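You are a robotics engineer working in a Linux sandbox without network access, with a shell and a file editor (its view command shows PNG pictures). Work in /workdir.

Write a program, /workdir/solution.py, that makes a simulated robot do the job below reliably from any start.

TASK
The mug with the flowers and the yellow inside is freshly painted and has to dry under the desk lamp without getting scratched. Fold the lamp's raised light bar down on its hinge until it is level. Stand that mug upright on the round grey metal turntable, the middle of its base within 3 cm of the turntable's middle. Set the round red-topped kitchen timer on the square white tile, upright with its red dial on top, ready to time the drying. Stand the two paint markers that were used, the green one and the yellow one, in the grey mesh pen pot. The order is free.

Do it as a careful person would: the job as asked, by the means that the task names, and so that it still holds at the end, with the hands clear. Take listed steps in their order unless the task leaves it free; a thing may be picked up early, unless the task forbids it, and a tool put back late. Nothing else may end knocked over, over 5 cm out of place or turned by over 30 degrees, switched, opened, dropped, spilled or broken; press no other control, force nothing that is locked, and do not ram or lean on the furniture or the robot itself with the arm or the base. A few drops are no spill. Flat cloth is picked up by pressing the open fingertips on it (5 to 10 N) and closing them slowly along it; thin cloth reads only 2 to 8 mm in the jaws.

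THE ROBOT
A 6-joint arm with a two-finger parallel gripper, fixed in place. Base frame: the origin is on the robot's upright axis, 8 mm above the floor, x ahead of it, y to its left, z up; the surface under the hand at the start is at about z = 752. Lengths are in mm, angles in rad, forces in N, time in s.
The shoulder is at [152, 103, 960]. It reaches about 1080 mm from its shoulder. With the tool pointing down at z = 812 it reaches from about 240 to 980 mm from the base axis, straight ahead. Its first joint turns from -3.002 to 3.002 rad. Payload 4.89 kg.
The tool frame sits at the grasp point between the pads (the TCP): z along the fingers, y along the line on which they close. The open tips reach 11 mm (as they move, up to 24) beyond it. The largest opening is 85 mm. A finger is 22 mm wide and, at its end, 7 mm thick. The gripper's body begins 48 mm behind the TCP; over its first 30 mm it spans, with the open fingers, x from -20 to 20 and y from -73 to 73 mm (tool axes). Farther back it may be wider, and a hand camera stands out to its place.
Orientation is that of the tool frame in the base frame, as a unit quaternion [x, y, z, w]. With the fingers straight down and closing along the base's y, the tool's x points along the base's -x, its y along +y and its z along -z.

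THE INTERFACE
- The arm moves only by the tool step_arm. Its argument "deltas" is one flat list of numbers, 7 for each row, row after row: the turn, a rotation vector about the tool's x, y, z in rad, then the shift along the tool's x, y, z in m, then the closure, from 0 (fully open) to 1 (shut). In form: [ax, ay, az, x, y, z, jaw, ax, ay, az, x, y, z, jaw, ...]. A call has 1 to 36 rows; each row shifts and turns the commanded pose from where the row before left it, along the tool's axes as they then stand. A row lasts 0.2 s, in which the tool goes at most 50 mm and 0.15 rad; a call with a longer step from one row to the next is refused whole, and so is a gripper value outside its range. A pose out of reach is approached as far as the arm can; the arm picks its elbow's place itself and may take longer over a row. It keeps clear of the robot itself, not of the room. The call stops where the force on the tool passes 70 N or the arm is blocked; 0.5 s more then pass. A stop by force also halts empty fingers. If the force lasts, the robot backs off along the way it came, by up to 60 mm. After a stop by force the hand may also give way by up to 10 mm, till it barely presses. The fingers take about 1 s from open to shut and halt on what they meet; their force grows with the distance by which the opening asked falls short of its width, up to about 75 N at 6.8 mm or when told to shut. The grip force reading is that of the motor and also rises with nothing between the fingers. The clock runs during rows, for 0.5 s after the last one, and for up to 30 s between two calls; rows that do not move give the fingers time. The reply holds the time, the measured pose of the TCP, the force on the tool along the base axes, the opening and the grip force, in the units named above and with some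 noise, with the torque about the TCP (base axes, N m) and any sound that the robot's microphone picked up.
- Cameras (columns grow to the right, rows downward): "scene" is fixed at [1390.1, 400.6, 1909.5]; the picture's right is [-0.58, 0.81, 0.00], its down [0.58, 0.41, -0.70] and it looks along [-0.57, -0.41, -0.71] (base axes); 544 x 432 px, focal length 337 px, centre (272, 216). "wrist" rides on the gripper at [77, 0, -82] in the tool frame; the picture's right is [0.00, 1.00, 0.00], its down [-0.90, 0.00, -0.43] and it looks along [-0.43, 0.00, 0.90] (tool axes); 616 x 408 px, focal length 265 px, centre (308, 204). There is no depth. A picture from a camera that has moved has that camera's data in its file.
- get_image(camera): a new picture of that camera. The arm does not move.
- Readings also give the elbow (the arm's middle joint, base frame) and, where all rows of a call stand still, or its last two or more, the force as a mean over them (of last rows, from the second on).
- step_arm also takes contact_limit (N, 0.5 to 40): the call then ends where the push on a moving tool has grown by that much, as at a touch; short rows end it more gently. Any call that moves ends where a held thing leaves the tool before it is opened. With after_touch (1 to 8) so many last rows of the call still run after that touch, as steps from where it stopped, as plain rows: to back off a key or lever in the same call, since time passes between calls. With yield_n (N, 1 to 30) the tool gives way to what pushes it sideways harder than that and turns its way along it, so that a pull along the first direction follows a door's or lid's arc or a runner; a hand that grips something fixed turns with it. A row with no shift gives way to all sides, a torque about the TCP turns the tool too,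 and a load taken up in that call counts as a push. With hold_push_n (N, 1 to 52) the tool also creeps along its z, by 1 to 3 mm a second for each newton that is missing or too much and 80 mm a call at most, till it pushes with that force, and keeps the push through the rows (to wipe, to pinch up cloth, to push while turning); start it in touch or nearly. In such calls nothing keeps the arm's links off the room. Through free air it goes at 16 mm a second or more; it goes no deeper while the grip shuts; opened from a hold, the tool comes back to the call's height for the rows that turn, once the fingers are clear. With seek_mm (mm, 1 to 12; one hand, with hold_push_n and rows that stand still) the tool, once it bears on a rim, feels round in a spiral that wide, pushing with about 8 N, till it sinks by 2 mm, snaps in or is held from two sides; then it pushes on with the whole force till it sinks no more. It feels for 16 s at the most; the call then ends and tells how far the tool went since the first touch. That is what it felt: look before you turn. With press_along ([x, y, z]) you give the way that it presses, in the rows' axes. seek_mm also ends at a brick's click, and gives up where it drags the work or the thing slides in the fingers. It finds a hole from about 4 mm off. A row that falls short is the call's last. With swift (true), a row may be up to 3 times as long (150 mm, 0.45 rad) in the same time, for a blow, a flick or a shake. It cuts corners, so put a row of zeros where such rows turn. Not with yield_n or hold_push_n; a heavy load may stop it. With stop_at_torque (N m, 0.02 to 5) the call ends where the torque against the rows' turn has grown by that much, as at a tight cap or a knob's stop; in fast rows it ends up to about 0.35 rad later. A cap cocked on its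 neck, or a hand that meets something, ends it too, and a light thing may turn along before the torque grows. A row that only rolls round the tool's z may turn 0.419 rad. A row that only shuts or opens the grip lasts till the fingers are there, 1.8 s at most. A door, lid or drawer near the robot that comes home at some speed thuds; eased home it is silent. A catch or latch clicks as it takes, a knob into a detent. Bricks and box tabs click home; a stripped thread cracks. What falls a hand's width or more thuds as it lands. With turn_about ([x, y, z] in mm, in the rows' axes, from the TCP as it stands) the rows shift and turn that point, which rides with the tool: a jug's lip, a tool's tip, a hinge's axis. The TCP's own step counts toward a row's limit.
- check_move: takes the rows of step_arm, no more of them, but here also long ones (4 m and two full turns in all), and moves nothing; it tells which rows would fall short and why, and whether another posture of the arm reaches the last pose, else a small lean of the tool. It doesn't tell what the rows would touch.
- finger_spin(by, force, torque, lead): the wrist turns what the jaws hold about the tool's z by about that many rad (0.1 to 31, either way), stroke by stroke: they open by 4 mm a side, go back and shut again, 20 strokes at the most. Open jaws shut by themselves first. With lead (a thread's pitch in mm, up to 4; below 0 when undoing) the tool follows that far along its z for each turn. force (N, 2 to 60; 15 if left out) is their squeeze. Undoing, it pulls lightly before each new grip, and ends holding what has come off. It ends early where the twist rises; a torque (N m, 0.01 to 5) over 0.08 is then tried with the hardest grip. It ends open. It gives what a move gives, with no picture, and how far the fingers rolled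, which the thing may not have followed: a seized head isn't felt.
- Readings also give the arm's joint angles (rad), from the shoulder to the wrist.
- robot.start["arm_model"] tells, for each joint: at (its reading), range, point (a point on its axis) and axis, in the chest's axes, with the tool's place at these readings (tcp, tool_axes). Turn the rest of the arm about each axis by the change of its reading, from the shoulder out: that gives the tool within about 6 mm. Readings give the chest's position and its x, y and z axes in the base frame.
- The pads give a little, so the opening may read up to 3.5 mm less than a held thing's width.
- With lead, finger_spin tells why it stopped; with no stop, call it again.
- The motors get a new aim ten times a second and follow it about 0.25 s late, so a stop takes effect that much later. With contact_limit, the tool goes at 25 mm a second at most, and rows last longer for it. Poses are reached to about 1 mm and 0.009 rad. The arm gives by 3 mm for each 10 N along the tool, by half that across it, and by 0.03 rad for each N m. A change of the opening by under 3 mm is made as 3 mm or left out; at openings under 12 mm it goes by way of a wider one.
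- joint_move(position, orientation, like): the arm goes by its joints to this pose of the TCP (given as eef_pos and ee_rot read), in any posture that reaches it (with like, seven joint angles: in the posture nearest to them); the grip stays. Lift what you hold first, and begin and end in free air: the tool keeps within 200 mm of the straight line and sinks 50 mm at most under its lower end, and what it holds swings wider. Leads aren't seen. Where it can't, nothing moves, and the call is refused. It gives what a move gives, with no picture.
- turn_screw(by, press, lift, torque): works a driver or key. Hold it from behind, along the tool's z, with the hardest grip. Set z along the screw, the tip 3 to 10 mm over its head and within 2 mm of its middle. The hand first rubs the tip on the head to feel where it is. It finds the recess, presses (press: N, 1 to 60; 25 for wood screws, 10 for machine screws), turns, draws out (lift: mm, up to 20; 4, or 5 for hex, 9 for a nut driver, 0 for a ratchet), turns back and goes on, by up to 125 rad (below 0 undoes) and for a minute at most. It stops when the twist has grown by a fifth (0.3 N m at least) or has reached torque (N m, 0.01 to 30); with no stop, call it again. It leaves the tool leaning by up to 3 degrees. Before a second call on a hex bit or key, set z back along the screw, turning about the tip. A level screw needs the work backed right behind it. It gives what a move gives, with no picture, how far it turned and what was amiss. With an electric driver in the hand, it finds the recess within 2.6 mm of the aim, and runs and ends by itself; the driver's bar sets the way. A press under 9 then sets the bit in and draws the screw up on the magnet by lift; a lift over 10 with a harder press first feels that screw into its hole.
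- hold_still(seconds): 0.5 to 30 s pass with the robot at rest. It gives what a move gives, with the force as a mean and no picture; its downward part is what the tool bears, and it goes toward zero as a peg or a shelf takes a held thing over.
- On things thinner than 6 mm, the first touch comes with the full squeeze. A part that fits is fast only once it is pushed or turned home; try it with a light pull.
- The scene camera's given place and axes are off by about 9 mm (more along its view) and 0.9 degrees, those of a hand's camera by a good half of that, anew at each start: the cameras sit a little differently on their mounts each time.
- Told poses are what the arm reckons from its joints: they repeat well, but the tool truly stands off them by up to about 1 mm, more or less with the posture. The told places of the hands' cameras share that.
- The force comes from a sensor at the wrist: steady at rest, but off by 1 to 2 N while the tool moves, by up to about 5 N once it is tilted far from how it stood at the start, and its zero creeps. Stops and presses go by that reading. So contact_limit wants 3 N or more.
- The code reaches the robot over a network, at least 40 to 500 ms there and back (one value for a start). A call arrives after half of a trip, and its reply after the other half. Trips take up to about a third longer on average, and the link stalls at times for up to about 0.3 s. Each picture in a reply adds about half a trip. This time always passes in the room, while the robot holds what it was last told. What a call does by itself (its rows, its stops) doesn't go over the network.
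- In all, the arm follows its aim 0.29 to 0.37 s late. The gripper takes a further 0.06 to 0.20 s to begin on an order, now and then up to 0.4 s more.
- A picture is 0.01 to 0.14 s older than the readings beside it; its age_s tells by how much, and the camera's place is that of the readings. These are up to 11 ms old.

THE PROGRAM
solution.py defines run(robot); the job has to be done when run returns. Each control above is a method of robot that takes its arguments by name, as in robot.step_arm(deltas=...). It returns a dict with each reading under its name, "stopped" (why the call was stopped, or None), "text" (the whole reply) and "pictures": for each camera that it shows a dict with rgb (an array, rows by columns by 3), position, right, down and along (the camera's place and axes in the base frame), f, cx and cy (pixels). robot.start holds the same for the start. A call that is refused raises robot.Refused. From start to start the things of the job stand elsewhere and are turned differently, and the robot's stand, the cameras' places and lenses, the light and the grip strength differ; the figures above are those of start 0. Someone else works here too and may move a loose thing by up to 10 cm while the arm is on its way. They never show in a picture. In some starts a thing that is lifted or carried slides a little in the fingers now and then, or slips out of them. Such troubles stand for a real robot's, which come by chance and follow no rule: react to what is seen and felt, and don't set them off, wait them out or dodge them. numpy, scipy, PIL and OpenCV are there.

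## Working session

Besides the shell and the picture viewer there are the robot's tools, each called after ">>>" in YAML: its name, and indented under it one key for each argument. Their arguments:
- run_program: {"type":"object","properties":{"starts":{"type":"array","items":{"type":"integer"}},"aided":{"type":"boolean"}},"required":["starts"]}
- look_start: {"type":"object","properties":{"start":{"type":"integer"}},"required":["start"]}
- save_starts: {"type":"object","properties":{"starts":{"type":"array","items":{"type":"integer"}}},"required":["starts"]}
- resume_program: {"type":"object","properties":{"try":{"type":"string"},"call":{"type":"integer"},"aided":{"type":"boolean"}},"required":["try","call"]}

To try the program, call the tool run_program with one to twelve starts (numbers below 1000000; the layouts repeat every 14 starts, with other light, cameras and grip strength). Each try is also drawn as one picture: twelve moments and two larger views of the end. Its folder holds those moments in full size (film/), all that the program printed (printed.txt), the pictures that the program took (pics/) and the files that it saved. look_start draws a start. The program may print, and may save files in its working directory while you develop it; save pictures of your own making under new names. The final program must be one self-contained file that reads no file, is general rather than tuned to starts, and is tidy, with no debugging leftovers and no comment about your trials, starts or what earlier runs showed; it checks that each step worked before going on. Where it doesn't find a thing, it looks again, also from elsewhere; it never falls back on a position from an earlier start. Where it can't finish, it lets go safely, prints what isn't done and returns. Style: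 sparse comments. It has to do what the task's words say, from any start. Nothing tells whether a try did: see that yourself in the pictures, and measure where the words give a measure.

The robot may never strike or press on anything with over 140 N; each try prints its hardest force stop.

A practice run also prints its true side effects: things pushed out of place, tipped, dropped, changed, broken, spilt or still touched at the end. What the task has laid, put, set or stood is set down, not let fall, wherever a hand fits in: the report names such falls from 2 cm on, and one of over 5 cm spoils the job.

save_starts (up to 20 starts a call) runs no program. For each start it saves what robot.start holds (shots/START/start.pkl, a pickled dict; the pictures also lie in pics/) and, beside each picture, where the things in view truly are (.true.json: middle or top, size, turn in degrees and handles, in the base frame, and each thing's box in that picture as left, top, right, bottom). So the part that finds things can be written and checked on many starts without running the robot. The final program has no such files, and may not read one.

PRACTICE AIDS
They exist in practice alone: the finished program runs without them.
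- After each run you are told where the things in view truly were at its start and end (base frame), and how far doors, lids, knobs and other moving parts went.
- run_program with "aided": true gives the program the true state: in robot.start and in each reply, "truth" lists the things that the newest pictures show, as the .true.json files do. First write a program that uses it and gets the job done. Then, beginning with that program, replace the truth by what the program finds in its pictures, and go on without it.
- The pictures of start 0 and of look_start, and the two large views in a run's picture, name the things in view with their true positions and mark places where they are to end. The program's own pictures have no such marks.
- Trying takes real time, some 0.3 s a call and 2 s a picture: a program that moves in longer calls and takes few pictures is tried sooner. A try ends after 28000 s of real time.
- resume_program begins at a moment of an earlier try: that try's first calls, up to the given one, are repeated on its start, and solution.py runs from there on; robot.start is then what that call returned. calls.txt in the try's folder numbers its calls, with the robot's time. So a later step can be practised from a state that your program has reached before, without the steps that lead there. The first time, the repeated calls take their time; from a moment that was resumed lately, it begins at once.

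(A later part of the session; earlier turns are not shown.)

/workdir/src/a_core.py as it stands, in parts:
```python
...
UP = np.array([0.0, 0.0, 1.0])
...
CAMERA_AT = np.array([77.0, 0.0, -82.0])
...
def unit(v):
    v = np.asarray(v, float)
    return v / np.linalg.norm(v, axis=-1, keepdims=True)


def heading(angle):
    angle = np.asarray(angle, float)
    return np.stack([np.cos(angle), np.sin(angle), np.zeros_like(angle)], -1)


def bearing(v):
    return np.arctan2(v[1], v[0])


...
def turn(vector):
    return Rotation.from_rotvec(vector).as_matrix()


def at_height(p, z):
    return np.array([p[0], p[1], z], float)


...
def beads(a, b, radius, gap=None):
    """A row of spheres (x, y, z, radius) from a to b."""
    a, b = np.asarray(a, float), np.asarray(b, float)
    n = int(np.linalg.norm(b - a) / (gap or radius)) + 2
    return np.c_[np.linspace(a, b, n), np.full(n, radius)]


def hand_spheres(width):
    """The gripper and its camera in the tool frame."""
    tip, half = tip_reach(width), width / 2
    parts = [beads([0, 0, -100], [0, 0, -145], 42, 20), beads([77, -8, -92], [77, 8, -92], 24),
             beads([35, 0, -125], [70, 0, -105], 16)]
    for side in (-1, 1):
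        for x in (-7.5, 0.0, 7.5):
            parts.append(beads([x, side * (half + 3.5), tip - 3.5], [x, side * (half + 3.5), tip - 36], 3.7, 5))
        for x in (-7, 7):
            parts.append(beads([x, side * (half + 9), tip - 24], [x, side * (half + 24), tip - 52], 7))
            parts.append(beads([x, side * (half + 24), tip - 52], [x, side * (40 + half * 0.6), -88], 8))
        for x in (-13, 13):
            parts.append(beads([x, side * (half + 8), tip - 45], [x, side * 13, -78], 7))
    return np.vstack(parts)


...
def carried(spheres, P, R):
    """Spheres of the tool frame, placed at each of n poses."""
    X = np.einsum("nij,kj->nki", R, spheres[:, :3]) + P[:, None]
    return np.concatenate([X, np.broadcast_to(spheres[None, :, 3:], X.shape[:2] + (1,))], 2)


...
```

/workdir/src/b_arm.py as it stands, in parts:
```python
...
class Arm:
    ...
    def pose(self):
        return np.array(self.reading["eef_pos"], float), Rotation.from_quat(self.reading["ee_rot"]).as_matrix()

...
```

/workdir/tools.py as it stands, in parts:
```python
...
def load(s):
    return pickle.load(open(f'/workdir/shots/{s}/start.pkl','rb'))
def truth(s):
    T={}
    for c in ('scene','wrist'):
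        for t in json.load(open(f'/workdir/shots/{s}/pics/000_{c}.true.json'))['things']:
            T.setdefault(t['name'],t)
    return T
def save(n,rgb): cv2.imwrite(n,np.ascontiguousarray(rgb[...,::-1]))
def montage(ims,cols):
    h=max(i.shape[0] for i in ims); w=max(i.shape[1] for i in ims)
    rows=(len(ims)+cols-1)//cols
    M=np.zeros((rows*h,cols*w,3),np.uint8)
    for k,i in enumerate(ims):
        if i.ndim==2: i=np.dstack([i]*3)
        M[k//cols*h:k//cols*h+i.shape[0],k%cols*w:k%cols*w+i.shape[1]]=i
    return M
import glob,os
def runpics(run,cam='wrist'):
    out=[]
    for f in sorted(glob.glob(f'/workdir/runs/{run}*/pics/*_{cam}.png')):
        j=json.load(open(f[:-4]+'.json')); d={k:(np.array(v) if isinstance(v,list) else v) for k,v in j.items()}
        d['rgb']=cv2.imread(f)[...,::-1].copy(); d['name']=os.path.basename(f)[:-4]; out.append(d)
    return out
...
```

>>> run_program:
  starts: [1,3,4,6,7,8,9,10,11,12,13,14]
  aided: true

```text
start 1: the program ran to its end; ended at 55 s after 34 calls; force stops 0; side effects: none; picture: runs/010_start1/film.png
truly, at the start (base frame, mm): light bar of the lamp middle [755.0, -363.0, 1298.0], turned to 60.0 degrees (shut 0.0, open 60.0); daisy mug middle [882.0, 418.0, 818.0], turned -139.0 degrees; middle of the banding wheel top [895.0, 140.0, 832.0], turned -139.0 degrees; kitchen timer middle [477.0, -36.0, 787.0], turned 16.0 degrees; test tile middle [749.0, -28.0, 773.0], turned -131.0 degrees; new green paint marker middle [529.0, 101.0, 776.0], turned -139.0 degrees; pen pot middle [677.0, 64.0, 819.0], turned -58.0 degrees; yellow paint marker middle [619.0, 180.0, 776.0], turned -139.0 degrees
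truly, at the end (base frame, mm): light bar of the lamp middle [755.0, -363.0, 1298.0], turned to 60.0 degrees (shut 0.0, open 60.0); daisy mug middle [882.0, 418.0, 818.0], turned -139.0 degrees; middle of the banding wheel top [895.0, 140.0, 832.0], turned -139.0 degrees; kitchen timer middle [477.0, -36.0, 787.0], turned 16.0 degrees; test tile middle [749.0, -28.0, 773.0], turned -131.0 degrees; new green paint marker middle [529.0, 101.0, 776.0], turned -139.0 degrees; pen pot middle [677.0, 64.0, 819.0], turned -58.0 degrees; yellow paint marker middle [619.0, 180.0, 776.0], turned -139.0 degrees
truly, parts that move: light bar of the lamp turns from 0 (shut) to 60 (open) degrees: 60 at the start, 60 to 60 on the way, 60 at the end; dial turns from 0 (shut) to 355 (open) degrees: 0 at the start, 0 to 0 on the way, 0 at the end; lamp switch turns from -10 (shut) to 10 (open) degrees: 10 at the start, 10 to 10 on the way, 10 at the end; wheel head turns from 0 (shut) to 360 (open) degrees: -0 at the start, -0 to -0 on the way, -0 at the end

start 3: the program ran to its end; ended at 64 s after 34 calls; force stops 0; side effects: none; picture: runs/010_start3/film.png
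truly, at the start (base frame, mm): light bar of the lamp middle [807.0, -273.0, 1288.0], turned to 60.0 degrees (shut 0.0, open 60.0); daisy mug middle [686.0, 436.0, 807.0], turned -130.0 degrees; middle of the banding wheel top [870.0, 246.0, 821.0], turned -130.0 degrees; kitchen timer middle [490.0, 55.0, 776.0], turned 13.0 degrees; test tile middle [717.0, 91.0, 762.0], turned -137.0 degrees; new green paint marker middle [515.0, 152.0, 765.0], turned -130.0 degrees; pen pot middle [404.0, -29.0, 808.0], turned -140.0 degrees; yellow paint marker middle [592.0, 244.0, 765.0], turned -130.0 degrees
truly, at the end (base frame, mm): light bar of the lamp middle [807.0, -273.0, 1288.0], turned to 60.0 degrees (shut 0.0, open 60.0); daisy mug middle [686.0, 436.0, 807.0], turned -130.0 degrees; middle of the banding wheel top [870.0, 246.0, 821.0], turned -130.0 degrees; kitchen timer middle [490.0, 55.0, 776.0], turned 13.0 degrees; test tile middle [717.0, 91.0, 762.0], turned -137.0 degrees; new green paint marker middle [515.0, 152.0, 765.0], turned -130.0 degrees; pen pot middle [404.0, -29.0, 808.0], turned -140.0 degrees; yellow paint marker middle [592.0, 244.0, 765.0], turned -130.0 degrees
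truly, parts that move: light bar of the lamp turns from 0 (shut) to 60 (open) degrees: 60 at the start, 60 to 60 on the way, 60 at the end; dial turns from 0 (shut) to 355 (open) degrees: 0 at the start, 0 to 0 on the way, 0 at the end; lamp switch turns from -10 (shut) to 10 (open) degrees: 10 at the start, 10 to 10 on the way, 10 at the end; wheel head turns from 0 (shut) to 360 (open) degrees: -0 at the start, -0 to -0 on the way, -0 at the end

start 4: the program ran to its end; ended at 50 s after 34 calls; force stops 0; side effects: none; picture: runs/010_start4/film.png
truly, at the start (base frame, mm): light bar of the lamp middle [748.0, -327.0, 1291.0], turned to 60.0 degrees (shut 0.0, open 60.0); daisy mug middle [754.0, 409.0, 811.0], turned -135.0 degrees; middle of the banding wheel top [860.0, 183.0, 825.0], turned -135.0 degrees; kitchen timer middle [540.0, -238.0, 780.0], turned 33.0 degrees; test tile middle [658.0, 65.0, 766.0], turned 5.0 degrees; new green paint marker middle [497.0, 124.0, 769.0], turned -135.0 degrees; pen pot middle [451.0, 19.0, 812.0], turned 29.0 degrees; yellow paint marker middle [583.0, 208.0, 769.0], turned -135.0 degrees
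truly, at the end (base frame, mm): light bar of the lamp middle [748.0, -327.0, 1291.0], turned to 60.0 degrees (shut 0.0, open 60.0); daisy mug middle [754.0, 409.0, 811.0], turned -135.0 degrees; middle of the banding wheel top [860.0, 183.0, 825.0], turned -135.0 degrees; kitchen timer middle [540.0, -238.0, 780.0], turned 33.0 degrees; test tile middle [658.0, 65.0, 766.0], turned 5.0 degrees; new green paint marker middle [497.0, 124.0, 769.0], turned -135.0 degrees; pen pot middle [451.0, 19.0, 812.0], turned 29.0 degrees; yellow paint marker middle [583.0, 208.0, 769.0], turned -135.0 degrees
truly, parts that move: light bar of the lamp turns from 0 (shut) to 60 (open) degrees: 60 at the start, 60 to 60 on the way, 60 at the end; dial turns from 0 (shut) to 355 (open) degrees: 0 at the start, 0 to 0 on the way, 0 at the end; lamp switch turns from -10 (shut) to 10 (open) degrees: 10 at the start, 10 to 10 on the way, 10 at the end; wheel head turns from 0 (shut) to 360 (open) degrees: -0 at the start, -0 to -0 on the way, -0 at the end

start 6: the program ran to its end; ended at 71 s after 34 calls; force stops 0; side effects: none; picture: runs/010_start6/film.png
truly, at the start (base frame, mm): light bar of the lamp middle [828.0, -278.0, 1282.0], turned to 60.0 degrees (shut 0.0, open 60.0); daisy mug middle [786.0, 433.0, 801.0], turned -130.0 degrees; middle of the banding wheel top [893.0, 241.0, 815.0], turned -130.0 degrees; kitchen timer middle [599.0, -227.0, 771.0], turned -99.0 degrees; test tile middle [719.0, 86.0, 756.0], turned 41.0 degrees; new green paint marker middle [537.0, 148.0, 760.0], turned -130.0 degrees; pen pot middle [390.0, 56.0, 802.0], turned -4.0 degrees; yellow paint marker middle [615.0, 240.0, 760.0], turned -130.0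 degrees
truly, at the end (base frame, mm): light bar of the lamp middle [828.0, -278.0, 1282.0], turned to 60.0 degrees (shut 0.0, open 60.0); daisy mug middle [786.0, 433.0, 801.0], turned -130.0 degrees; middle of the banding wheel top [893.0, 241.0, 815.0], turned -130.0 degrees; kitchen timer middle [599.0, -227.0, 771.0], turned -99.0 degrees; test tile middle [719.0, 86.0, 756.0], turned 41.0 degrees; new green paint marker middle [537.0, 148.0, 760.0], turned -130.0 degrees; pen pot middle [390.0, 56.0, 802.0], turned -4.0 degrees; yellow paint marker middle [615.0, 240.0, 760.0], turned -130.0 degrees
truly, parts that move: light bar of the lamp turns from 0 (shut) to 60 (open) degrees: 60 at the start, 60 to 60 on the way, 60 at the end; dial turns from 0 (shut) to 355 (open) degrees: 0 at the start, 0 to 0 on the way, 0 at the end; wheel head turns from 0 (shut) to 360 (open) degrees: -0 at the start, -0 to -0 on the way, -0 at the end; lamp switch turns from -10 (shut) to 10 (open) degrees: 10 at the start, 10 to 10 on the way, 10 at the end

start 7: the program ran to its end; ended at 55 s after 34 calls; force stops 0; side effects: none; picture: runs/010_start7/film.png
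truly, at the start (base frame, mm): light bar of the lamp middle [771.0, -354.0, 1280.0], turned to 60.0 degrees (shut 0.0, open 60.0); daisy mug middle [790.0, 360.0, 800.0], turned -133.0 degrees; middle of the banding wheel top [860.0, 161.0, 814.0], turned -133.0 degrees; kitchen timer middle [493.0, -187.0, 769.0], turned -100.0 degrees; test tile middle [656.0, 43.0, 755.0], turned -145.0 degrees; new green paint marker middle [501.0, 85.0, 758.0], turned -133.0 degrees; pen pot middle [387.0, -69.0, 801.0], turned 106.0 degrees; yellow paint marker middle [582.0, 173.0, 758.0], turned -133.0 degrees
truly, at the end (base frame, mm): light bar of the lamp middle [771.0, -354.0, 1280.0], turned to 60.0 degrees (shut 0.0, open 60.0); daisy mug middle [790.0, 360.0, 800.0], turned -133.0 degrees; middle of the banding wheel top [860.0, 161.0, 814.0], turned -133.0 degrees; kitchen timer middle [493.0, -187.0, 769.0], turned -100.0 degrees; test tile middle [656.0, 43.0, 755.0], turned -145.0 degrees; new green paint marker middle [501.0, 85.0, 758.0], turned -133.0 degrees; pen pot middle [387.0, -69.0, 801.0], turned 106.0 degrees; yellow paint marker middle [582.0, 173.0, 758.0], turned -133.0 degrees
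truly, parts that move: light bar of the lamp turns from 0 (shut) to 60 (open) degrees: 60 at the start, 60 to 60 on the way, 60 at the end; dial turns from 0 (shut) to 355 (open) degrees: 0 at the start, 0 to 0 on the way, 0 at the end; lamp switch turns from -10 (shut) to 10 (open) degrees: 10 at the start, 10 to 10 on the way, 10 at the end; wheel head turns from 0 (shut) to 360 (open) degrees: -0 at the start, -0 to -0 on the way, -0 at the end

start 8: the program ran to its end; ended at 54 s after 34 calls; force stops 0; side effects: none; picture: runs/010_start8/film.png
truly, at the start (base frame, mm): light bar of the lamp middle [763.0, -426.0, 1294.0], turned to 60.0 degrees (shut 0.0, open 60.0); daisy mug middle [794.0, 303.0, 813.0], turned -142.0 degrees; middle of the banding wheel top [929.0, 69.0, 827.0], turned -142.0 degrees; kitchen timer middle [498.0, -244.0, 783.0], turned -105.0 degrees; test tile middle [745.0, -16.0, 768.0], turned -104.0 degrees; new green paint marker middle [562.0, 49.0, 772.0], turned -142.0 degrees; pen pot middle [380.0, -106.0, 814.0], turned 99.0 degrees; yellow paint marker middle [656.0, 124.0, 772.0], turned -142.0 degrees
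truly, at the end (base frame, mm): light bar of the lamp middle [763.0, -426.0, 1294.0], turned to 60.0 degrees (shut 0.0, open 60.0); daisy mug middle [794.0, 303.0, 813.0], turned -142.0 degrees; middle of the banding wheel top [929.0, 69.0, 827.0], turned -142.0 degrees; kitchen timer middle [498.0, -244.0, 783.0], turned -105.0 degrees; test tile middle [745.0, -16.0, 768.0], turned -104.0 degrees; new green paint marker middle [562.0, 49.0, 772.0], turned -142.0 degrees; pen pot middle [380.0, -106.0, 814.0], turned 99.0 degrees; yellow paint marker middle [656.0, 124.0, 772.0], turned -142.0 degrees
truly, parts that move: light bar of the lamp turns from 0 (shut) to 60 (open) degrees: 60 at the start, 60 to 60 on the way, 60 at the end; dial turns from 0 (shut) to 355 (open) degrees: 0 at the start, 0 to 0 on the way, 0 at the end; wheel head turns from 0 (shut) to 360 (open) degrees: -0 at the start, -0 to -0 on the way, -0 at the end; lamp switch turns from -10 (shut) to 10 (open) degrees: 10 at the start, 10 to 10 on the way, 10 at the end

start 9: the program ran to its end; ended at 56 s after 34 calls; force stops 0; side effects: none; picture: runs/010_start9/film.png
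truly, at the start (base frame, mm): light bar of the lamp middle [767.0, -324.0, 1297.0], turned to 60.0 degrees (shut 0.0, open 60.0); daisy mug middle [853.0, 495.0, 817.0], turned -134.0 degrees; middle of the banding wheel top [864.0, 189.0, 831.0], turned -134.0 degrees; kitchen timer middle [685.0, -193.0, 786.0], turned 140.0 degrees; test tile middle [703.0, 64.0, 772.0], turned -39.0 degrees; new green paint marker middle [503.0, 119.0, 775.0], turned -134.0 degrees; pen pot middle [403.0, 3.0, 818.0], turned -83.0 degrees; yellow paint marker middle [586.0, 206.0, 775.0], turned -134.0 degrees
truly, at the end (base frame, mm): light bar of the lamp middle [767.0, -324.0, 1297.0], turned to 60.0 degrees (shut 0.0, open 60.0); daisy mug middle [853.0, 495.0, 817.0], turned -134.0 degrees; middle of the banding wheel top [864.0, 189.0, 831.0], turned -134.0 degrees; kitchen timer middle [685.0, -193.0, 786.0], turned 140.0 degrees; test tile middle [703.0, 64.0, 772.0], turned -39.0 degrees; new green paint marker middle [503.0, 119.0, 775.0], turned -134.0 degrees; pen pot middle [403.0, 3.0, 818.0], turned -83.0 degrees; yellow paint marker middle [586.0, 206.0, 775.0], turned -134.0 degrees
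truly, parts that move: light bar of the lamp turns from 0 (shut) to 60 (open) degrees: 60 at the start, 60 to 60 on the way, 60 at the end; dial turns from 0 (shut) to 355 (open) degrees: 0 at the start, 0 to 0 on the way, 0 at the end; lamp switch turns from -10 (shut) to 10 (open) degrees: 10 at the start, 10 to 10 on the way, 10 at the end; wheel head turns from 0 (shut) to 360 (open) degrees: -0 at the start, -0 to -0 on the way, -0 at the end

start 10: the program ran to its end; ended at 68 s after 34 calls; force stops 0; side effects: none; picture: runs/010_start10/film.png
truly, at the start (base frame, mm): light bar of the lamp middle [777.0, -299.0, 1289.0], turned to 60.0 degrees (shut 0.0, open 60.0); daisy mug middle [841.0, 534.0, 809.0], turned -134.0 degrees; middle of the banding wheel top [873.0, 214.0, 823.0], turned -134.0 degrees; kitchen timer middle [448.0, -129.0, 778.0], turned 22.0 degrees; test tile middle [743.0, 34.0, 764.0], turned -126.0 degrees; new green paint marker middle [513.0, 144.0, 767.0], turned -134.0 degrees; pen pot middle [387.0, 13.0, 810.0], turned -85.0 degrees; yellow paint marker middle [595.0, 230.0, 767.0], turned -134.0 degrees
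truly, at the end (base frame, mm): light bar of the lamp middle [777.0, -299.0, 1289.0], turned to 60.0 degrees (shut 0.0, open 60.0); daisy mug middle [841.0, 534.0, 809.0], turned -134.0 degrees; middle of the banding wheel top [873.0, 214.0, 823.0], turned -134.0 degrees; kitchen timer middle [448.0, -129.0, 778.0], turned 22.0 degrees; test tile middle [743.0, 34.0, 764.0], turned -126.0 degrees; new green paint marker middle [513.0, 144.0, 767.0], turned -134.0 degrees; pen pot middle [387.0, 13.0, 810.0], turned -85.0 degrees; yellow paint marker middle [595.0, 230.0, 767.0], turned -134.0 degrees
truly, parts that move: light bar of the lamp turns from 0 (shut) to 60 (open) degrees: 60 at the start, 60 to 60 on the way, 60 at the end; dial turns from 0 (shut) to 355 (open) degrees: 0 at the start, 0 to 0 on the way, 0 at the end; lamp switch turns from -10 (shut) to 10 (open) degrees: 10 at the start, 10 to 10 on the way, 10 at the end; wheel head turns from 0 (shut) to 360 (open) degrees: -0 at the start, -0 to -0 on the way, -0 at the end

start 11: the program ran to its end; ended at 58 s after 34 calls; force stops 0; side effects: none; picture: runs/010_start11/film.png
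truly, at the start (base frame, mm): light bar of the lamp middle [802.0, -272.0, 1279.0], turned to 60.0 degrees (shut 0.0, open 60.0); daisy mug middle [925.0, 446.0, 799.0], turned -131.0 degrees; middle of the banding wheel top [871.0, 245.0, 813.0], turned -131.0 degrees; kitchen timer middle [499.0, -126.0, 768.0], turned 6.0 degrees; test tile middle [717.0, 126.0, 754.0], turned -54.0 degrees; new green paint marker middle [515.0, 156.0, 757.0], turned -131.0 degrees; pen pot middle [485.0, 41.0, 800.0], turned 25.0 degrees; yellow paint marker middle [593.0, 247.0, 757.0], turned -131.0 degrees
truly, at the end (base frame, mm): light bar of the lamp middle [802.0, -272.0, 1279.0], turned to 60.0 degrees (shut 0.0, open 60.0); daisy mug middle [925.0, 446.0, 799.0], turned -131.0 degrees; middle of the banding wheel top [871.0, 245.0, 813.0], turned -131.0 degrees; kitchen timer middle [499.0, -126.0, 768.0], turned 6.0 degrees; test tile middle [717.0, 126.0, 754.0], turned -54.0 degrees; new green paint marker middle [515.0, 156.0, 757.0], turned -131.0 degrees; pen pot middle [485.0, 41.0, 800.0], turned 25.0 degrees; yellow paint marker middle [593.0, 247.0, 757.0], turned -131.0 degrees
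truly, parts that move: light bar of the lamp turns from 0 (shut) to 60 (open) degrees: 60 at the start, 60 to 60 on the way, 60 at the end; dial turns from 0 (shut) to 355 (open) degrees: 0 at the start, 0 to 0 on the way, 0 at the end; lamp switch turns from -10 (shut) to 10 (open) degrees: 10 at the start, 10 to 10 on the way, 10 at the end; wheel head turns from 0 (shut) to 360 (open) degrees: -0 at the start, -0 to -0 on the way, -0 at the end

start 12: the program ran to its end; ended at 56 s after 34 calls; force stops 0; side effects: none; picture: runs/010_start12/film.png
truly, at the start (base frame, mm): light bar of the lamp middle [762.0, -351.0, 1290.0], turned to 60.0 degrees (shut 0.0, open 60.0); daisy mug middle [846.0, 415.0, 809.0], turned -137.0 degrees; middle of the banding wheel top [892.0, 155.0, 823.0], turned -137.0 degrees; kitchen timer middle [643.0, -280.0, 779.0], turned -55.0 degrees; test tile middle [721.0, -6.0, 764.0], turned 33.0 degrees; new green paint marker middle [528.0, 108.0, 768.0], turned -137.0 degrees; pen pot middle [525.0, -44.0, 810.0], turned -95.0 degrees; yellow paint marker middle [616.0, 189.0, 768.0], turned -137.0 degrees
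truly, at the end (base frame, mm): light bar of the lamp middle [762.0, -351.0, 1290.0], turned to 60.0 degrees (shut 0.0, open 60.0); daisy mug middle [846.0, 415.0, 809.0], turned -137.0 degrees; middle of the banding wheel top [892.0, 155.0, 823.0], turned -137.0 degrees; kitchen timer middle [643.0, -280.0, 779.0], turned -55.0 degrees; test tile middle [721.0, -6.0, 764.0], turned 33.0 degrees; new green paint marker middle [528.0, 108.0, 768.0], turned -137.0 degrees; pen pot middle [525.0, -44.0, 810.0], turned -95.0 degrees; yellow paint marker middle [616.0, 189.0, 768.0], turned -137.0 degrees
truly, parts that move: light bar of the lamp turns from 0 (shut) to 60 (open) degrees: 60 at the start, 60 to 60 on the way, 60 at the end; dial turns from 0 (shut) to 355 (open) degrees: 0 at the start, 0 to 0 on the way, 0 at the end; lamp switch turns from -10 (shut) to 10 (open) degrees: 10 at the start, 10 to 10 on the way, 10 at the end; wheel head turns from 0 (shut) to 360 (open) degrees: -0 at the start, -0 to -0 on the way, -0 at the end

start 13: the program ran to its end; ended at 59 s after 34 calls; force stops 0; side effects: none; picture: runs/010_start13/film.png
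truly, at the start (base frame, mm): light bar of the lamp middle [751.0, -443.0, 1286.0], turned to 60.0 degrees (shut 0.0, open 60.0); daisy mug middle [927.0, 295.0, 805.0], turned -140.0 degrees; middle of the banding wheel top [902.0, 57.0, 819.0], turned -140.0 degrees; kitchen timer middle [584.0, -322.0, 774.0], turned -149.0 degrees; test tile middle [688.0, -60.0, 760.0], turned 63.0 degrees; new green paint marker middle [536.0, 26.0, 763.0], turned -140.0 degrees; pen pot middle [444.0, -211.0, 806.0], turned -53.0 degrees; yellow paint marker middle [627.0, 103.0, 763.0], turned -140.0 degrees
truly, at the end (base frame, mm): light bar of the lamp middle [751.0, -443.0, 1286.0], turned to 60.0 degrees (shut 0.0, open 60.0); middle of the banding wheel top [902.0, 57.0, 819.0], turned -140.0 degrees; kitchen timer middle [584.0, -322.0, 774.0], turned -149.0 degrees; test tile middle [688.0, -60.0, 760.0], turned 63.0 degrees; new green paint marker middle [536.0, 26.0, 763.0], turned -140.0 degrees; pen pot middle [444.0, -211.0, 806.0], turned -53.0 degrees; yellow paint marker middle [627.0, 103.0, 763.0], turned -140.0 degrees
truly, parts that move: light bar of the lamp turns from 0 (shut) to 60 (open) degrees: 60 at the start, 60 to 60 on the way, 60 at the end; dial turns from 0 (shut) to 355 (open) degrees: 0 at the start, 0 to 0 on the way, 0 at the end; wheel head turns from 0 (shut) to 360 (open) degrees: -0 at the start, -0 to -0 on the way, -0 at the end; lamp switch turns from -10 (shut) to 10 (open) degrees: 10 at the start, 10 to 10 on the way, 10 at the end

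start 14: the program ran to its end; ended at 60 s after 34 calls; force stops 0; side effects: none; picture: runs/010_start14/film.png
truly, at the start (base frame, mm): light bar of the lamp middle [792.0, -369.0, 1280.0], turned to 60.0 degrees (shut 0.0, open 60.0); daisy mug middle [924.0, 400.0, 800.0], turned -136.0 degrees; middle of the banding wheel top [904.0, 141.0, 814.0], turned -136.0 degrees; kitchen timer middle [660.0, -301.0, 769.0], turned -103.0 degrees; test tile middle [743.0, 37.0, 755.0], turned 32.0 degrees; new green paint marker middle [542.0, 82.0, 758.0], turned -136.0 degrees; pen pot middle [464.0, -149.0, 801.0], turned 88.0 degrees; yellow paint marker middle [627.0, 166.0, 758.0], turned -136.0 degrees
truly, at the end (base frame, mm): light bar of the lamp middle [792.0, -369.0, 1280.0], turned to 60.0 degrees (shut 0.0, open 60.0); daisy mug middle [924.0, 400.0, 800.0], turned -136.0 degrees; middle of the banding wheel top [904.0, 141.0, 814.0], turned -136.0 degrees; kitchen timer middle [660.0, -301.0, 769.0], turned -103.0 degrees; test tile middle [743.0, 37.0, 755.0], turned 32.0 degrees; new green paint marker middle [542.0, 82.0, 758.0], turned -136.0 degrees; pen pot middle [464.0, -149.0, 801.0], turned 88.0 degrees; yellow paint marker middle [627.0, 166.0, 758.0], turned -136.0 degrees
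truly, parts that move: light bar of the lamp turns from 0 (shut) to 60 (open) degrees: 60 at the start, 60 to 60 on the way, 60 at the end; dial turns from 0 (shut) to 355 (open) degrees: 0 at the start, 0 to 0 on the way, 0 at the end; wheel head turns from 0 (shut) to 360 (open) degrees: -0 at the start, -0 to -0 on the way, -0 at the end; lamp switch turns from -10 (shut) to 10 (open) degrees: 10 at the start, 10 to 10 on the way, 10 at the end
```

```bash
cd /workdir; cat > src/c_view.py <<'E'


# ---------------------------------------------------------------- pictures

def ramp(x, low, high):
    return np.clip((x - low) / (high - low), 0, 1)


def colour_channels(rgb):
    """Soft 0..1 maps of the colours that matter, after taking out the picture's colour cast."""
    image = rgb.astype(np.float32)
    top, bottom = image.max(2), image.min(2)
    plain = (top > 110) & (top < 248) & (top - bottom < 0.22 * top)
    if plain.sum() > 500:
        cast = np.median(image[plain] / image[plain].mean(1, keepdims=True), axis=0)
        image = image / (1 + (cast - 1) * ramp(bottom, 256, 235)[..., None])
    image = image.astype(np.float32)
    hue, _, value = cv2.split(cv2.cvtColor(image / 255, cv2.COLOR_RGB2HSV))
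    vivid = (image.max(2) - image.min(2)) / (image.max(2) + 15)

    def tint(centre, sure, none):
        return ramp(np.abs((hue - centre + 180) % 360 - 180), none, sure) * vivid

    light = image.mean(2) / 255
    paper = cv2.blur(cv2.morphologyEx(light, cv2.MORPH_CLOSE, np.ones((11, 11), np.uint8)), (3, 3))
    return {"red": tint(2, 12, 20), "yellow": tint(50, 14, 24), "green": tint(125, 35, 55), "blue": tint(205, 25, 45),
            "warm": tint(25, 30, 45), "vivid": vivid, "shade": 1 - light, "dark": ramp(value, 0.62, 0.42),
            "lines": np.clip(paper - light, 0, 1)}


class View:
    """A wrist picture with its camera's place; mount is the correction to the told place that all views share."""

    def __init__(self, picture, mount, pose, hidden):
        self.rgb = np.asarray(picture["rgb"], np.uint8)
        self.mount = mount
        self.told_eye = np.array(picture["position"], float)
        self.told_axes = np.array([picture["right"], picture["down"], picture["along"]], float).T
        self.f, self.centre = float(picture["f"]), np.array([picture["cx"], picture["cy"]]) - 0.5
        self.channels = colour_channels(self.rgb)
        self.pose, self.hidden = pose, hidden
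        self.remount()

    def camera(self, mount):
        return self.told_eye + self.told_axes @ mount[3:], self.told_axes @ turn(mount[:3])

    def remount(self):
        """Takes over the newest correction and masks what the hand and its load hide."""
        self.eye, self.axes = self.camera(self.mount)
        covered = np.zeros(self.rgb.shape[:2], np.uint8)
        spheres = carried(self.hidden, self.pose[0][None], self.pose[1][None])[0]
        spots, depth = self.project(spheres[:, :3])
        for spot, d, radius in zip(spots, depth, spheres[:, 3]):
            if d > radius + 12:
                stretch = np.sqrt(1 + ((spot - self.centre) ** 2).sum() / self.f ** 2)
                cv2.circle(covered, tuple(int(x) for x in spot), int(self.f * (radius + 2.5) / d * stretch), 1, -1)
        near = cv2.dilate(covered, np.ones((31, 31), np.uint8)) > 0
        parts, _ = ndimage.label((near & (self.rgb.max(2) < 75)) | (covered > 0))
        covered = np.isin(parts, np.unique(parts[covered > 0])).astype(np.uint8)
        self.free = 1.0 - cv2.dilate(covered, np.ones((5, 5), np.uint8)).astype(np.float32)

    def project(self, X):
        local = (X - self.eye) @ self.axes
        return self.centre + self.f * local[..., :2] / np.maximum(local[..., 2:], 1e-3), local[..., 2]

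    def read(self, image, spots):
        flat = np.clip(spots.reshape(-1, 2), -10, 5000).astype(np.float32)
        flat = np.pad(flat, ((0, -len(flat) % 512), (0, 0))).reshape(-1, 512, 2)
        values = cv2.remap(image, flat, None, cv2.INTER_LINEAR, borderValue=0)
        return values.ravel()[:spots.size // 2].reshape(spots.shape[:-1])

    def sample(self, channel, X):
        """The channel at these points, and whether each is in plain view."""
        spots, depth = self.project(X)
        return self.read(self.channels[channel], spots), (self.read(self.free, spots) > 0.99) & (depth > 20)


def calibrate(views):
    """Finds how the camera truly sits on the hand, from features matched between the views."""
    sift, matcher = cv2.SIFT_create(contrastThreshold=0.02, enable_precise_upscale=True), cv2.BFMatcher()
    features = []
    for view in views:
        mask = cv2.erode((view.free > 0).astype(np.uint8), np.ones((9, 9), np.uint8))
        keys, looks = sift.detectAndCompute(cv2.cvtColor(view.rgb, cv2.COLOR_RGB2GRAY), mask)
        rays = np.array([[*(np.array(key.pt) - view.centre) / view.f, 1.0] for key in keys])
        features.append((rays, np.array([key.size for key in keys]), looks))
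    pairs = []
    for i, j in itertools.combinations(range(len(views)), 2):
        if min(len(features[i][0]), len(features[j][0])) < 10 or np.linalg.norm(views[i].eye - views[j].eye) < 30:
            continue
        good = [(a.queryIdx, a.trainIdx) for a, b in matcher.knnMatch(features[i][2], features[j][2], k=2)
                if a.distance < 0.75 * b.distance]
        if len(good) >= 6:
            a, b = np.array(good).T
            sharp = 1 / np.hypot(1, np.maximum(features[i][1][a], features[j][1][b]) / 5)
            pairs.append((i, j, features[i][0][a], features[j][0][b], sharp))
    if len(pairs) < 4:
        return False

    def misses(mount):
        cameras = [view.camera(mount) for view in views]
        out = []
        for i, j, a, b, sharp in pairs:
            a, b = unit(a) @ cameras[i][1].T, unit(b) @ cameras[j][1].T
            base = unit(cameras[j][0] - cameras[i][0])
            na, nb = np.cross(base, a), np.cross(base, b)
            out.append(views[i].f * sharp * (na * b).sum(1) / np.sqrt((na ** 2).sum(1) + (nb ** 2).sum(1) + 1e-6))
        return np.concatenate(out)

    spread = np.array([0.008] * 3 + [4.0] * 3)
    mount = np.zeros(6)
    for scale in (3.0, 1.0, 0.4):
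        keep = np.abs(misses(mount)) < 5 * scale
        mount = least_squares(lambda m: np.r_[misses(m)[keep], 0.3 * m / spread], mount, loss="cauchy",
                              f_scale=scale, x_scale=spread).x
    if (np.abs(misses(mount)) < 0.6).sum() < 80 or np.abs(mount / spread).max() > 5:
        return False
    views[0].mount[:] = mount
    for view in views:
        view.remount()
    return True
E
cat > dev.py <<'E'
import sys,glob,time
from tools import *
src=''.join(open(f).read() for f in sorted(glob.glob('/workdir/src/[a-w]_*.py')))
exec(compile(src,'all','exec'))
NOM_AXES=np.array([[0,1,0],[-0.9029,0,-0.4299],[-0.4299,0,0.9029]]).T
def toolpose(p):
    A=np.array([p['right'],p['down'],p['along']]).T; R=A@NOM_AXES.T
    return p['position']-R@CAMERA_AT,R
def mkviews(run,width=85):
    mount=np.zeros(6)
    return [View(p,mount,toolpose(p),hand_spheres(width)) for p in runpics(run)]
RUNS={s:(f'009_start{s}' if s in(2,5) else f'010_start{s}')+'/../'+(f'009_start{s}' if s in(2,5) else f'010_start{s}') for s in range(1,15)}
def data(s):
    run=(f'009_start{s}' if s in(2,5) else f'010_start{s}')
    P=runpics(run,exact=True); mount=np.zeros(6); f=f'/workdir/tmp/mount{s}.npy'
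    if os.path.exists(f): mount[:]=np.load(f)
    V=[View(p,mount,toolpose(p),hand_spheres(85)) for p in P]
    T=truth(s); t={}
    c=lambda n: np.array(T[n].get('centre',T[n].get('top')),float)
    zt=t['table']=T['test tile']['foot_top_z'][0]
    h=np.radians(T['daisy mug']['yaw']+180)
    t['mug']=np.r_[at_height(c('daisy mug')-21*heading(h),zt),h]
    t['wheel']=np.r_[at_height(c('middle of the banding wheel'),zt),0]
    t['timer']=np.r_[at_height(c('kitchen timer'),zt),0]
    t['pot']=np.r_[at_height(c('pen pot'),zt),0]
    t['tile']=np.r_[at_height(c('test tile'),zt),np.radians(T['test tile']['yaw'])]
    for k,n in (('green','new green paint marker'),('yellow','yellow paint marker')): t[k]=np.r_[at_height(c(n),zt),np.radians(T[n]['yaw']+90)]
    L=T['light bar of the lamp']; t['lamp']=np.r_[at_height(L['pivot'],zt),bearing(np.cross(UP,L['axis']))]
    t['lamp'][3]=bearing(c('middle of the banding wheel')-np.array(L['pivot']))-np.radians(28.5)
    return V,t
E
python3 - <<'E'
s=open('/workdir/tools.py').read()
s=s.replace("def runpics(run,cam='wrist'):","def runpics(run,cam='wrist',exact=False):").replace("f'/workdir/runs/{run}*/pics","f'/workdir/runs/{run}{\"\" if exact else \"*\"}/pics")
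open('/workdir/tools.py','w').write(s)
E
cat > t1.py <<'E'
from dev import *
for s in range(1,15):
    V,t=data(s); t0=time.time(); V[0].mount[:]=0
    ok=calibrate(V[:8]); m1=V[0].mount.copy(); dt=time.time()-t0
    np.save(f'tmp/mount{s}.npy',m1)
    ok2=calibrate(V[:15]); m2=V[0].mount.copy()
    print(s,ok,np.degrees(m1[:3]).round(2),m1[3:].round(1),'| all-first',np.degrees(m2[:3]-m1[:3]).round(2),(m2-m1)[3:].round(1),round(dt,1))
ims=[]
for s in (3,6,9,12):
    V,t=data(s); im=V[12].rgb.copy(); im[V[12].free==0,0]=200; ims.append(im)
save('tmp/a.png',montage(ims,2))
E
python3 t1.py
```

```text
1 True [-0.03 -0.84 -0.58] [ 6.3  2.5 -2.1] | all-first [-0.04  0.01  0.01] [-0.2 -0.4 -0. ] 1.2
2 True [-0.06  0.14 -0.46] [-2.2 -2.6 -8.4] | all-first [-0.09 -0.02  0.04] [-0.  -0.9 -0.7] 0.8
3 True [0.28 0.05 0.03] [-7.   6.6  0.1] | all-first [-0.02  0.02  0.02] [-0.2 -0.2 -0. ] 0.8
4 True [-0.26  0.57 -0.14] [-0.3 -4.4 -6.2] | all-first [-0.01 -0.02  0.02] [ 0.2  0.  -0.5] 0.9
5 True [-0.19  0.21  0.45] [-2.   1.1 -6.6] | all-first [ 0.02 -0.03 -0.03] [0.5 0.1 0.5] 0.8
6 True [-0.03  0.05 -0.09] [-0.3  3.6 -0.8] | all-first [-0.06 -0.02  0.  ] [ 0.2 -0.4 -0.8] 0.8
7 True [ 0.1  -0.02  0.22] [ 5.5 -1.8 -4.5] | all-first [ 0.02 -0.01  0.  ] [0.2 0.3 0.1] 0.9
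8 True [-0.31 -0.07 -0.32] [-4.7 -3.2  4.5] | all-first [0.   0.01 0.  ] [-0.  -0.2  0.5] 0.9
9 True [0.07 0.32 0.34] [ 2.  -1.  -4.1] | all-first [-0.03  0.    0.01] [-0.1 -0.3 -0.4] 0.7
10 True [-0.11 -0.01  0.41] [-4.1 -2.8 -4.5] | all-first [-0.07  0.01 -0.  ] [-0.  -0.8 -0.2] 0.8
11 True [0.15 0.02 0.38] [0.3 2.8 3.9] | all-first [0.02 0.   0.01] [-0.1  0.1  0.5] 0.8
12 True [-0.21  0.2   0.61] [ 3.1 -4.5  0.1] | all-first [-0.04  0.01 -0.02] [ 0.  -0.5  0.1] 0.8
13 True [-0.05  0.1  -0.79] [-1.  -3.  -0.8] | all-first [-0.02  0.01  0.01] [-0.2 -0.2 -0.6] 0.7
14 True [ 0.02 -0.33 -0.05] [ 0.7  0.9 -1.3] | all-first [-0.01 -0.01  0.02] [ 0.1 -0.2  0.5] 0.9
```

View /workdir/tmp/a.png

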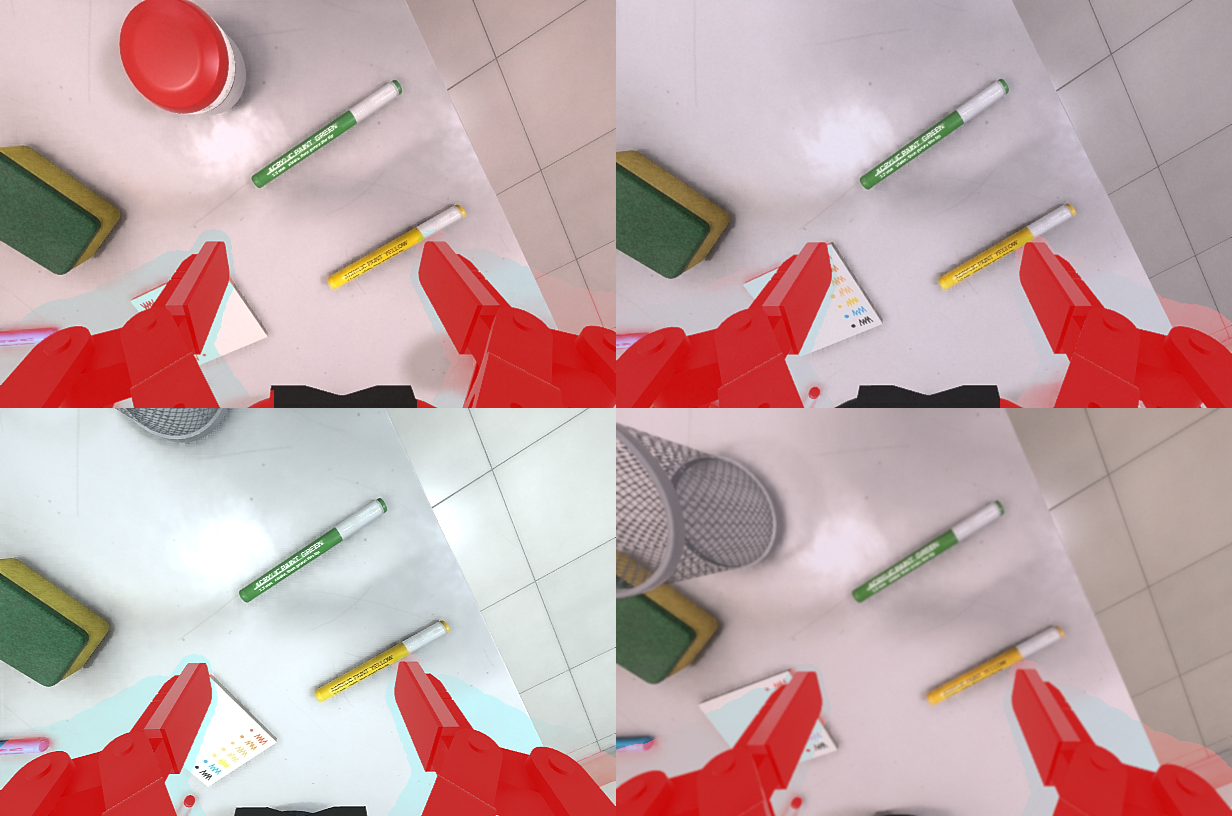

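```bash
cd /workdir; python3 - <<'E'
s=open('src/a_core.py').read()
s=s.replace('''beads([35, 0, -125], [70, 0, -105], 16)]''','''beads([35, 0, -125], [70, 0, -105], 16)]
    parts += [beads([x, -14, -56], [x, 14, -56], 8) for x in (-12, 12)]''')
open('src/a_core.py','w').write(s)
E
cat > t2.py <<'E'
from dev import *
def patch(v,pose,z,half,res):
    g=np.arange(-half,half,res)+res/2; X=np.stack(np.meshgrid(g,-g),-1); X=np.dstack([X,np.full(X.shape[:2],z)])@turn(UP*pose[3]).T+pose[:3]
    uv,_=v.project(X); return cv2.remap(v.rgb,uv.astype(np.float32),None,cv2.INTER_LINEAR)
def grid(im,half,step=20):
    im=im.copy(); n=im.shape[0]
    for m in range(-int(half//step)*step,half,step):
        k=int((m+half)/(2*half)*n); im[k,::6]=(0,0,255); im[::6,k]=(0,0,255)
    return im
rows={k:[] for k in 'tile green yellow lamp wheel pot timer mug'.split()}
for s in range(1,15):
    V,t=data(s)
    for k,i,z,half in (('tile',10,6,70),('green',12,7,70),('yellow',11,7,70),('wheel',9,62,110),('pot',13,97,70),('timer',14,50,70),('mug',8,95,90),('lamp',3,16,120)):
        rows[k].append(patch(V[i],t[k],z,half,2*half/440))
H={'tile':70,'green':70,'yellow':70,'wheel':110,'pot':70,'timer':70,'mug':90,'lamp':120}
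save('tmp/a.png',montage([grid(np.median(v,0).astype(np.uint8),H[k]) for k,v in rows.items()],4))
E
python3 t2.py
```

```text
(no output)
```

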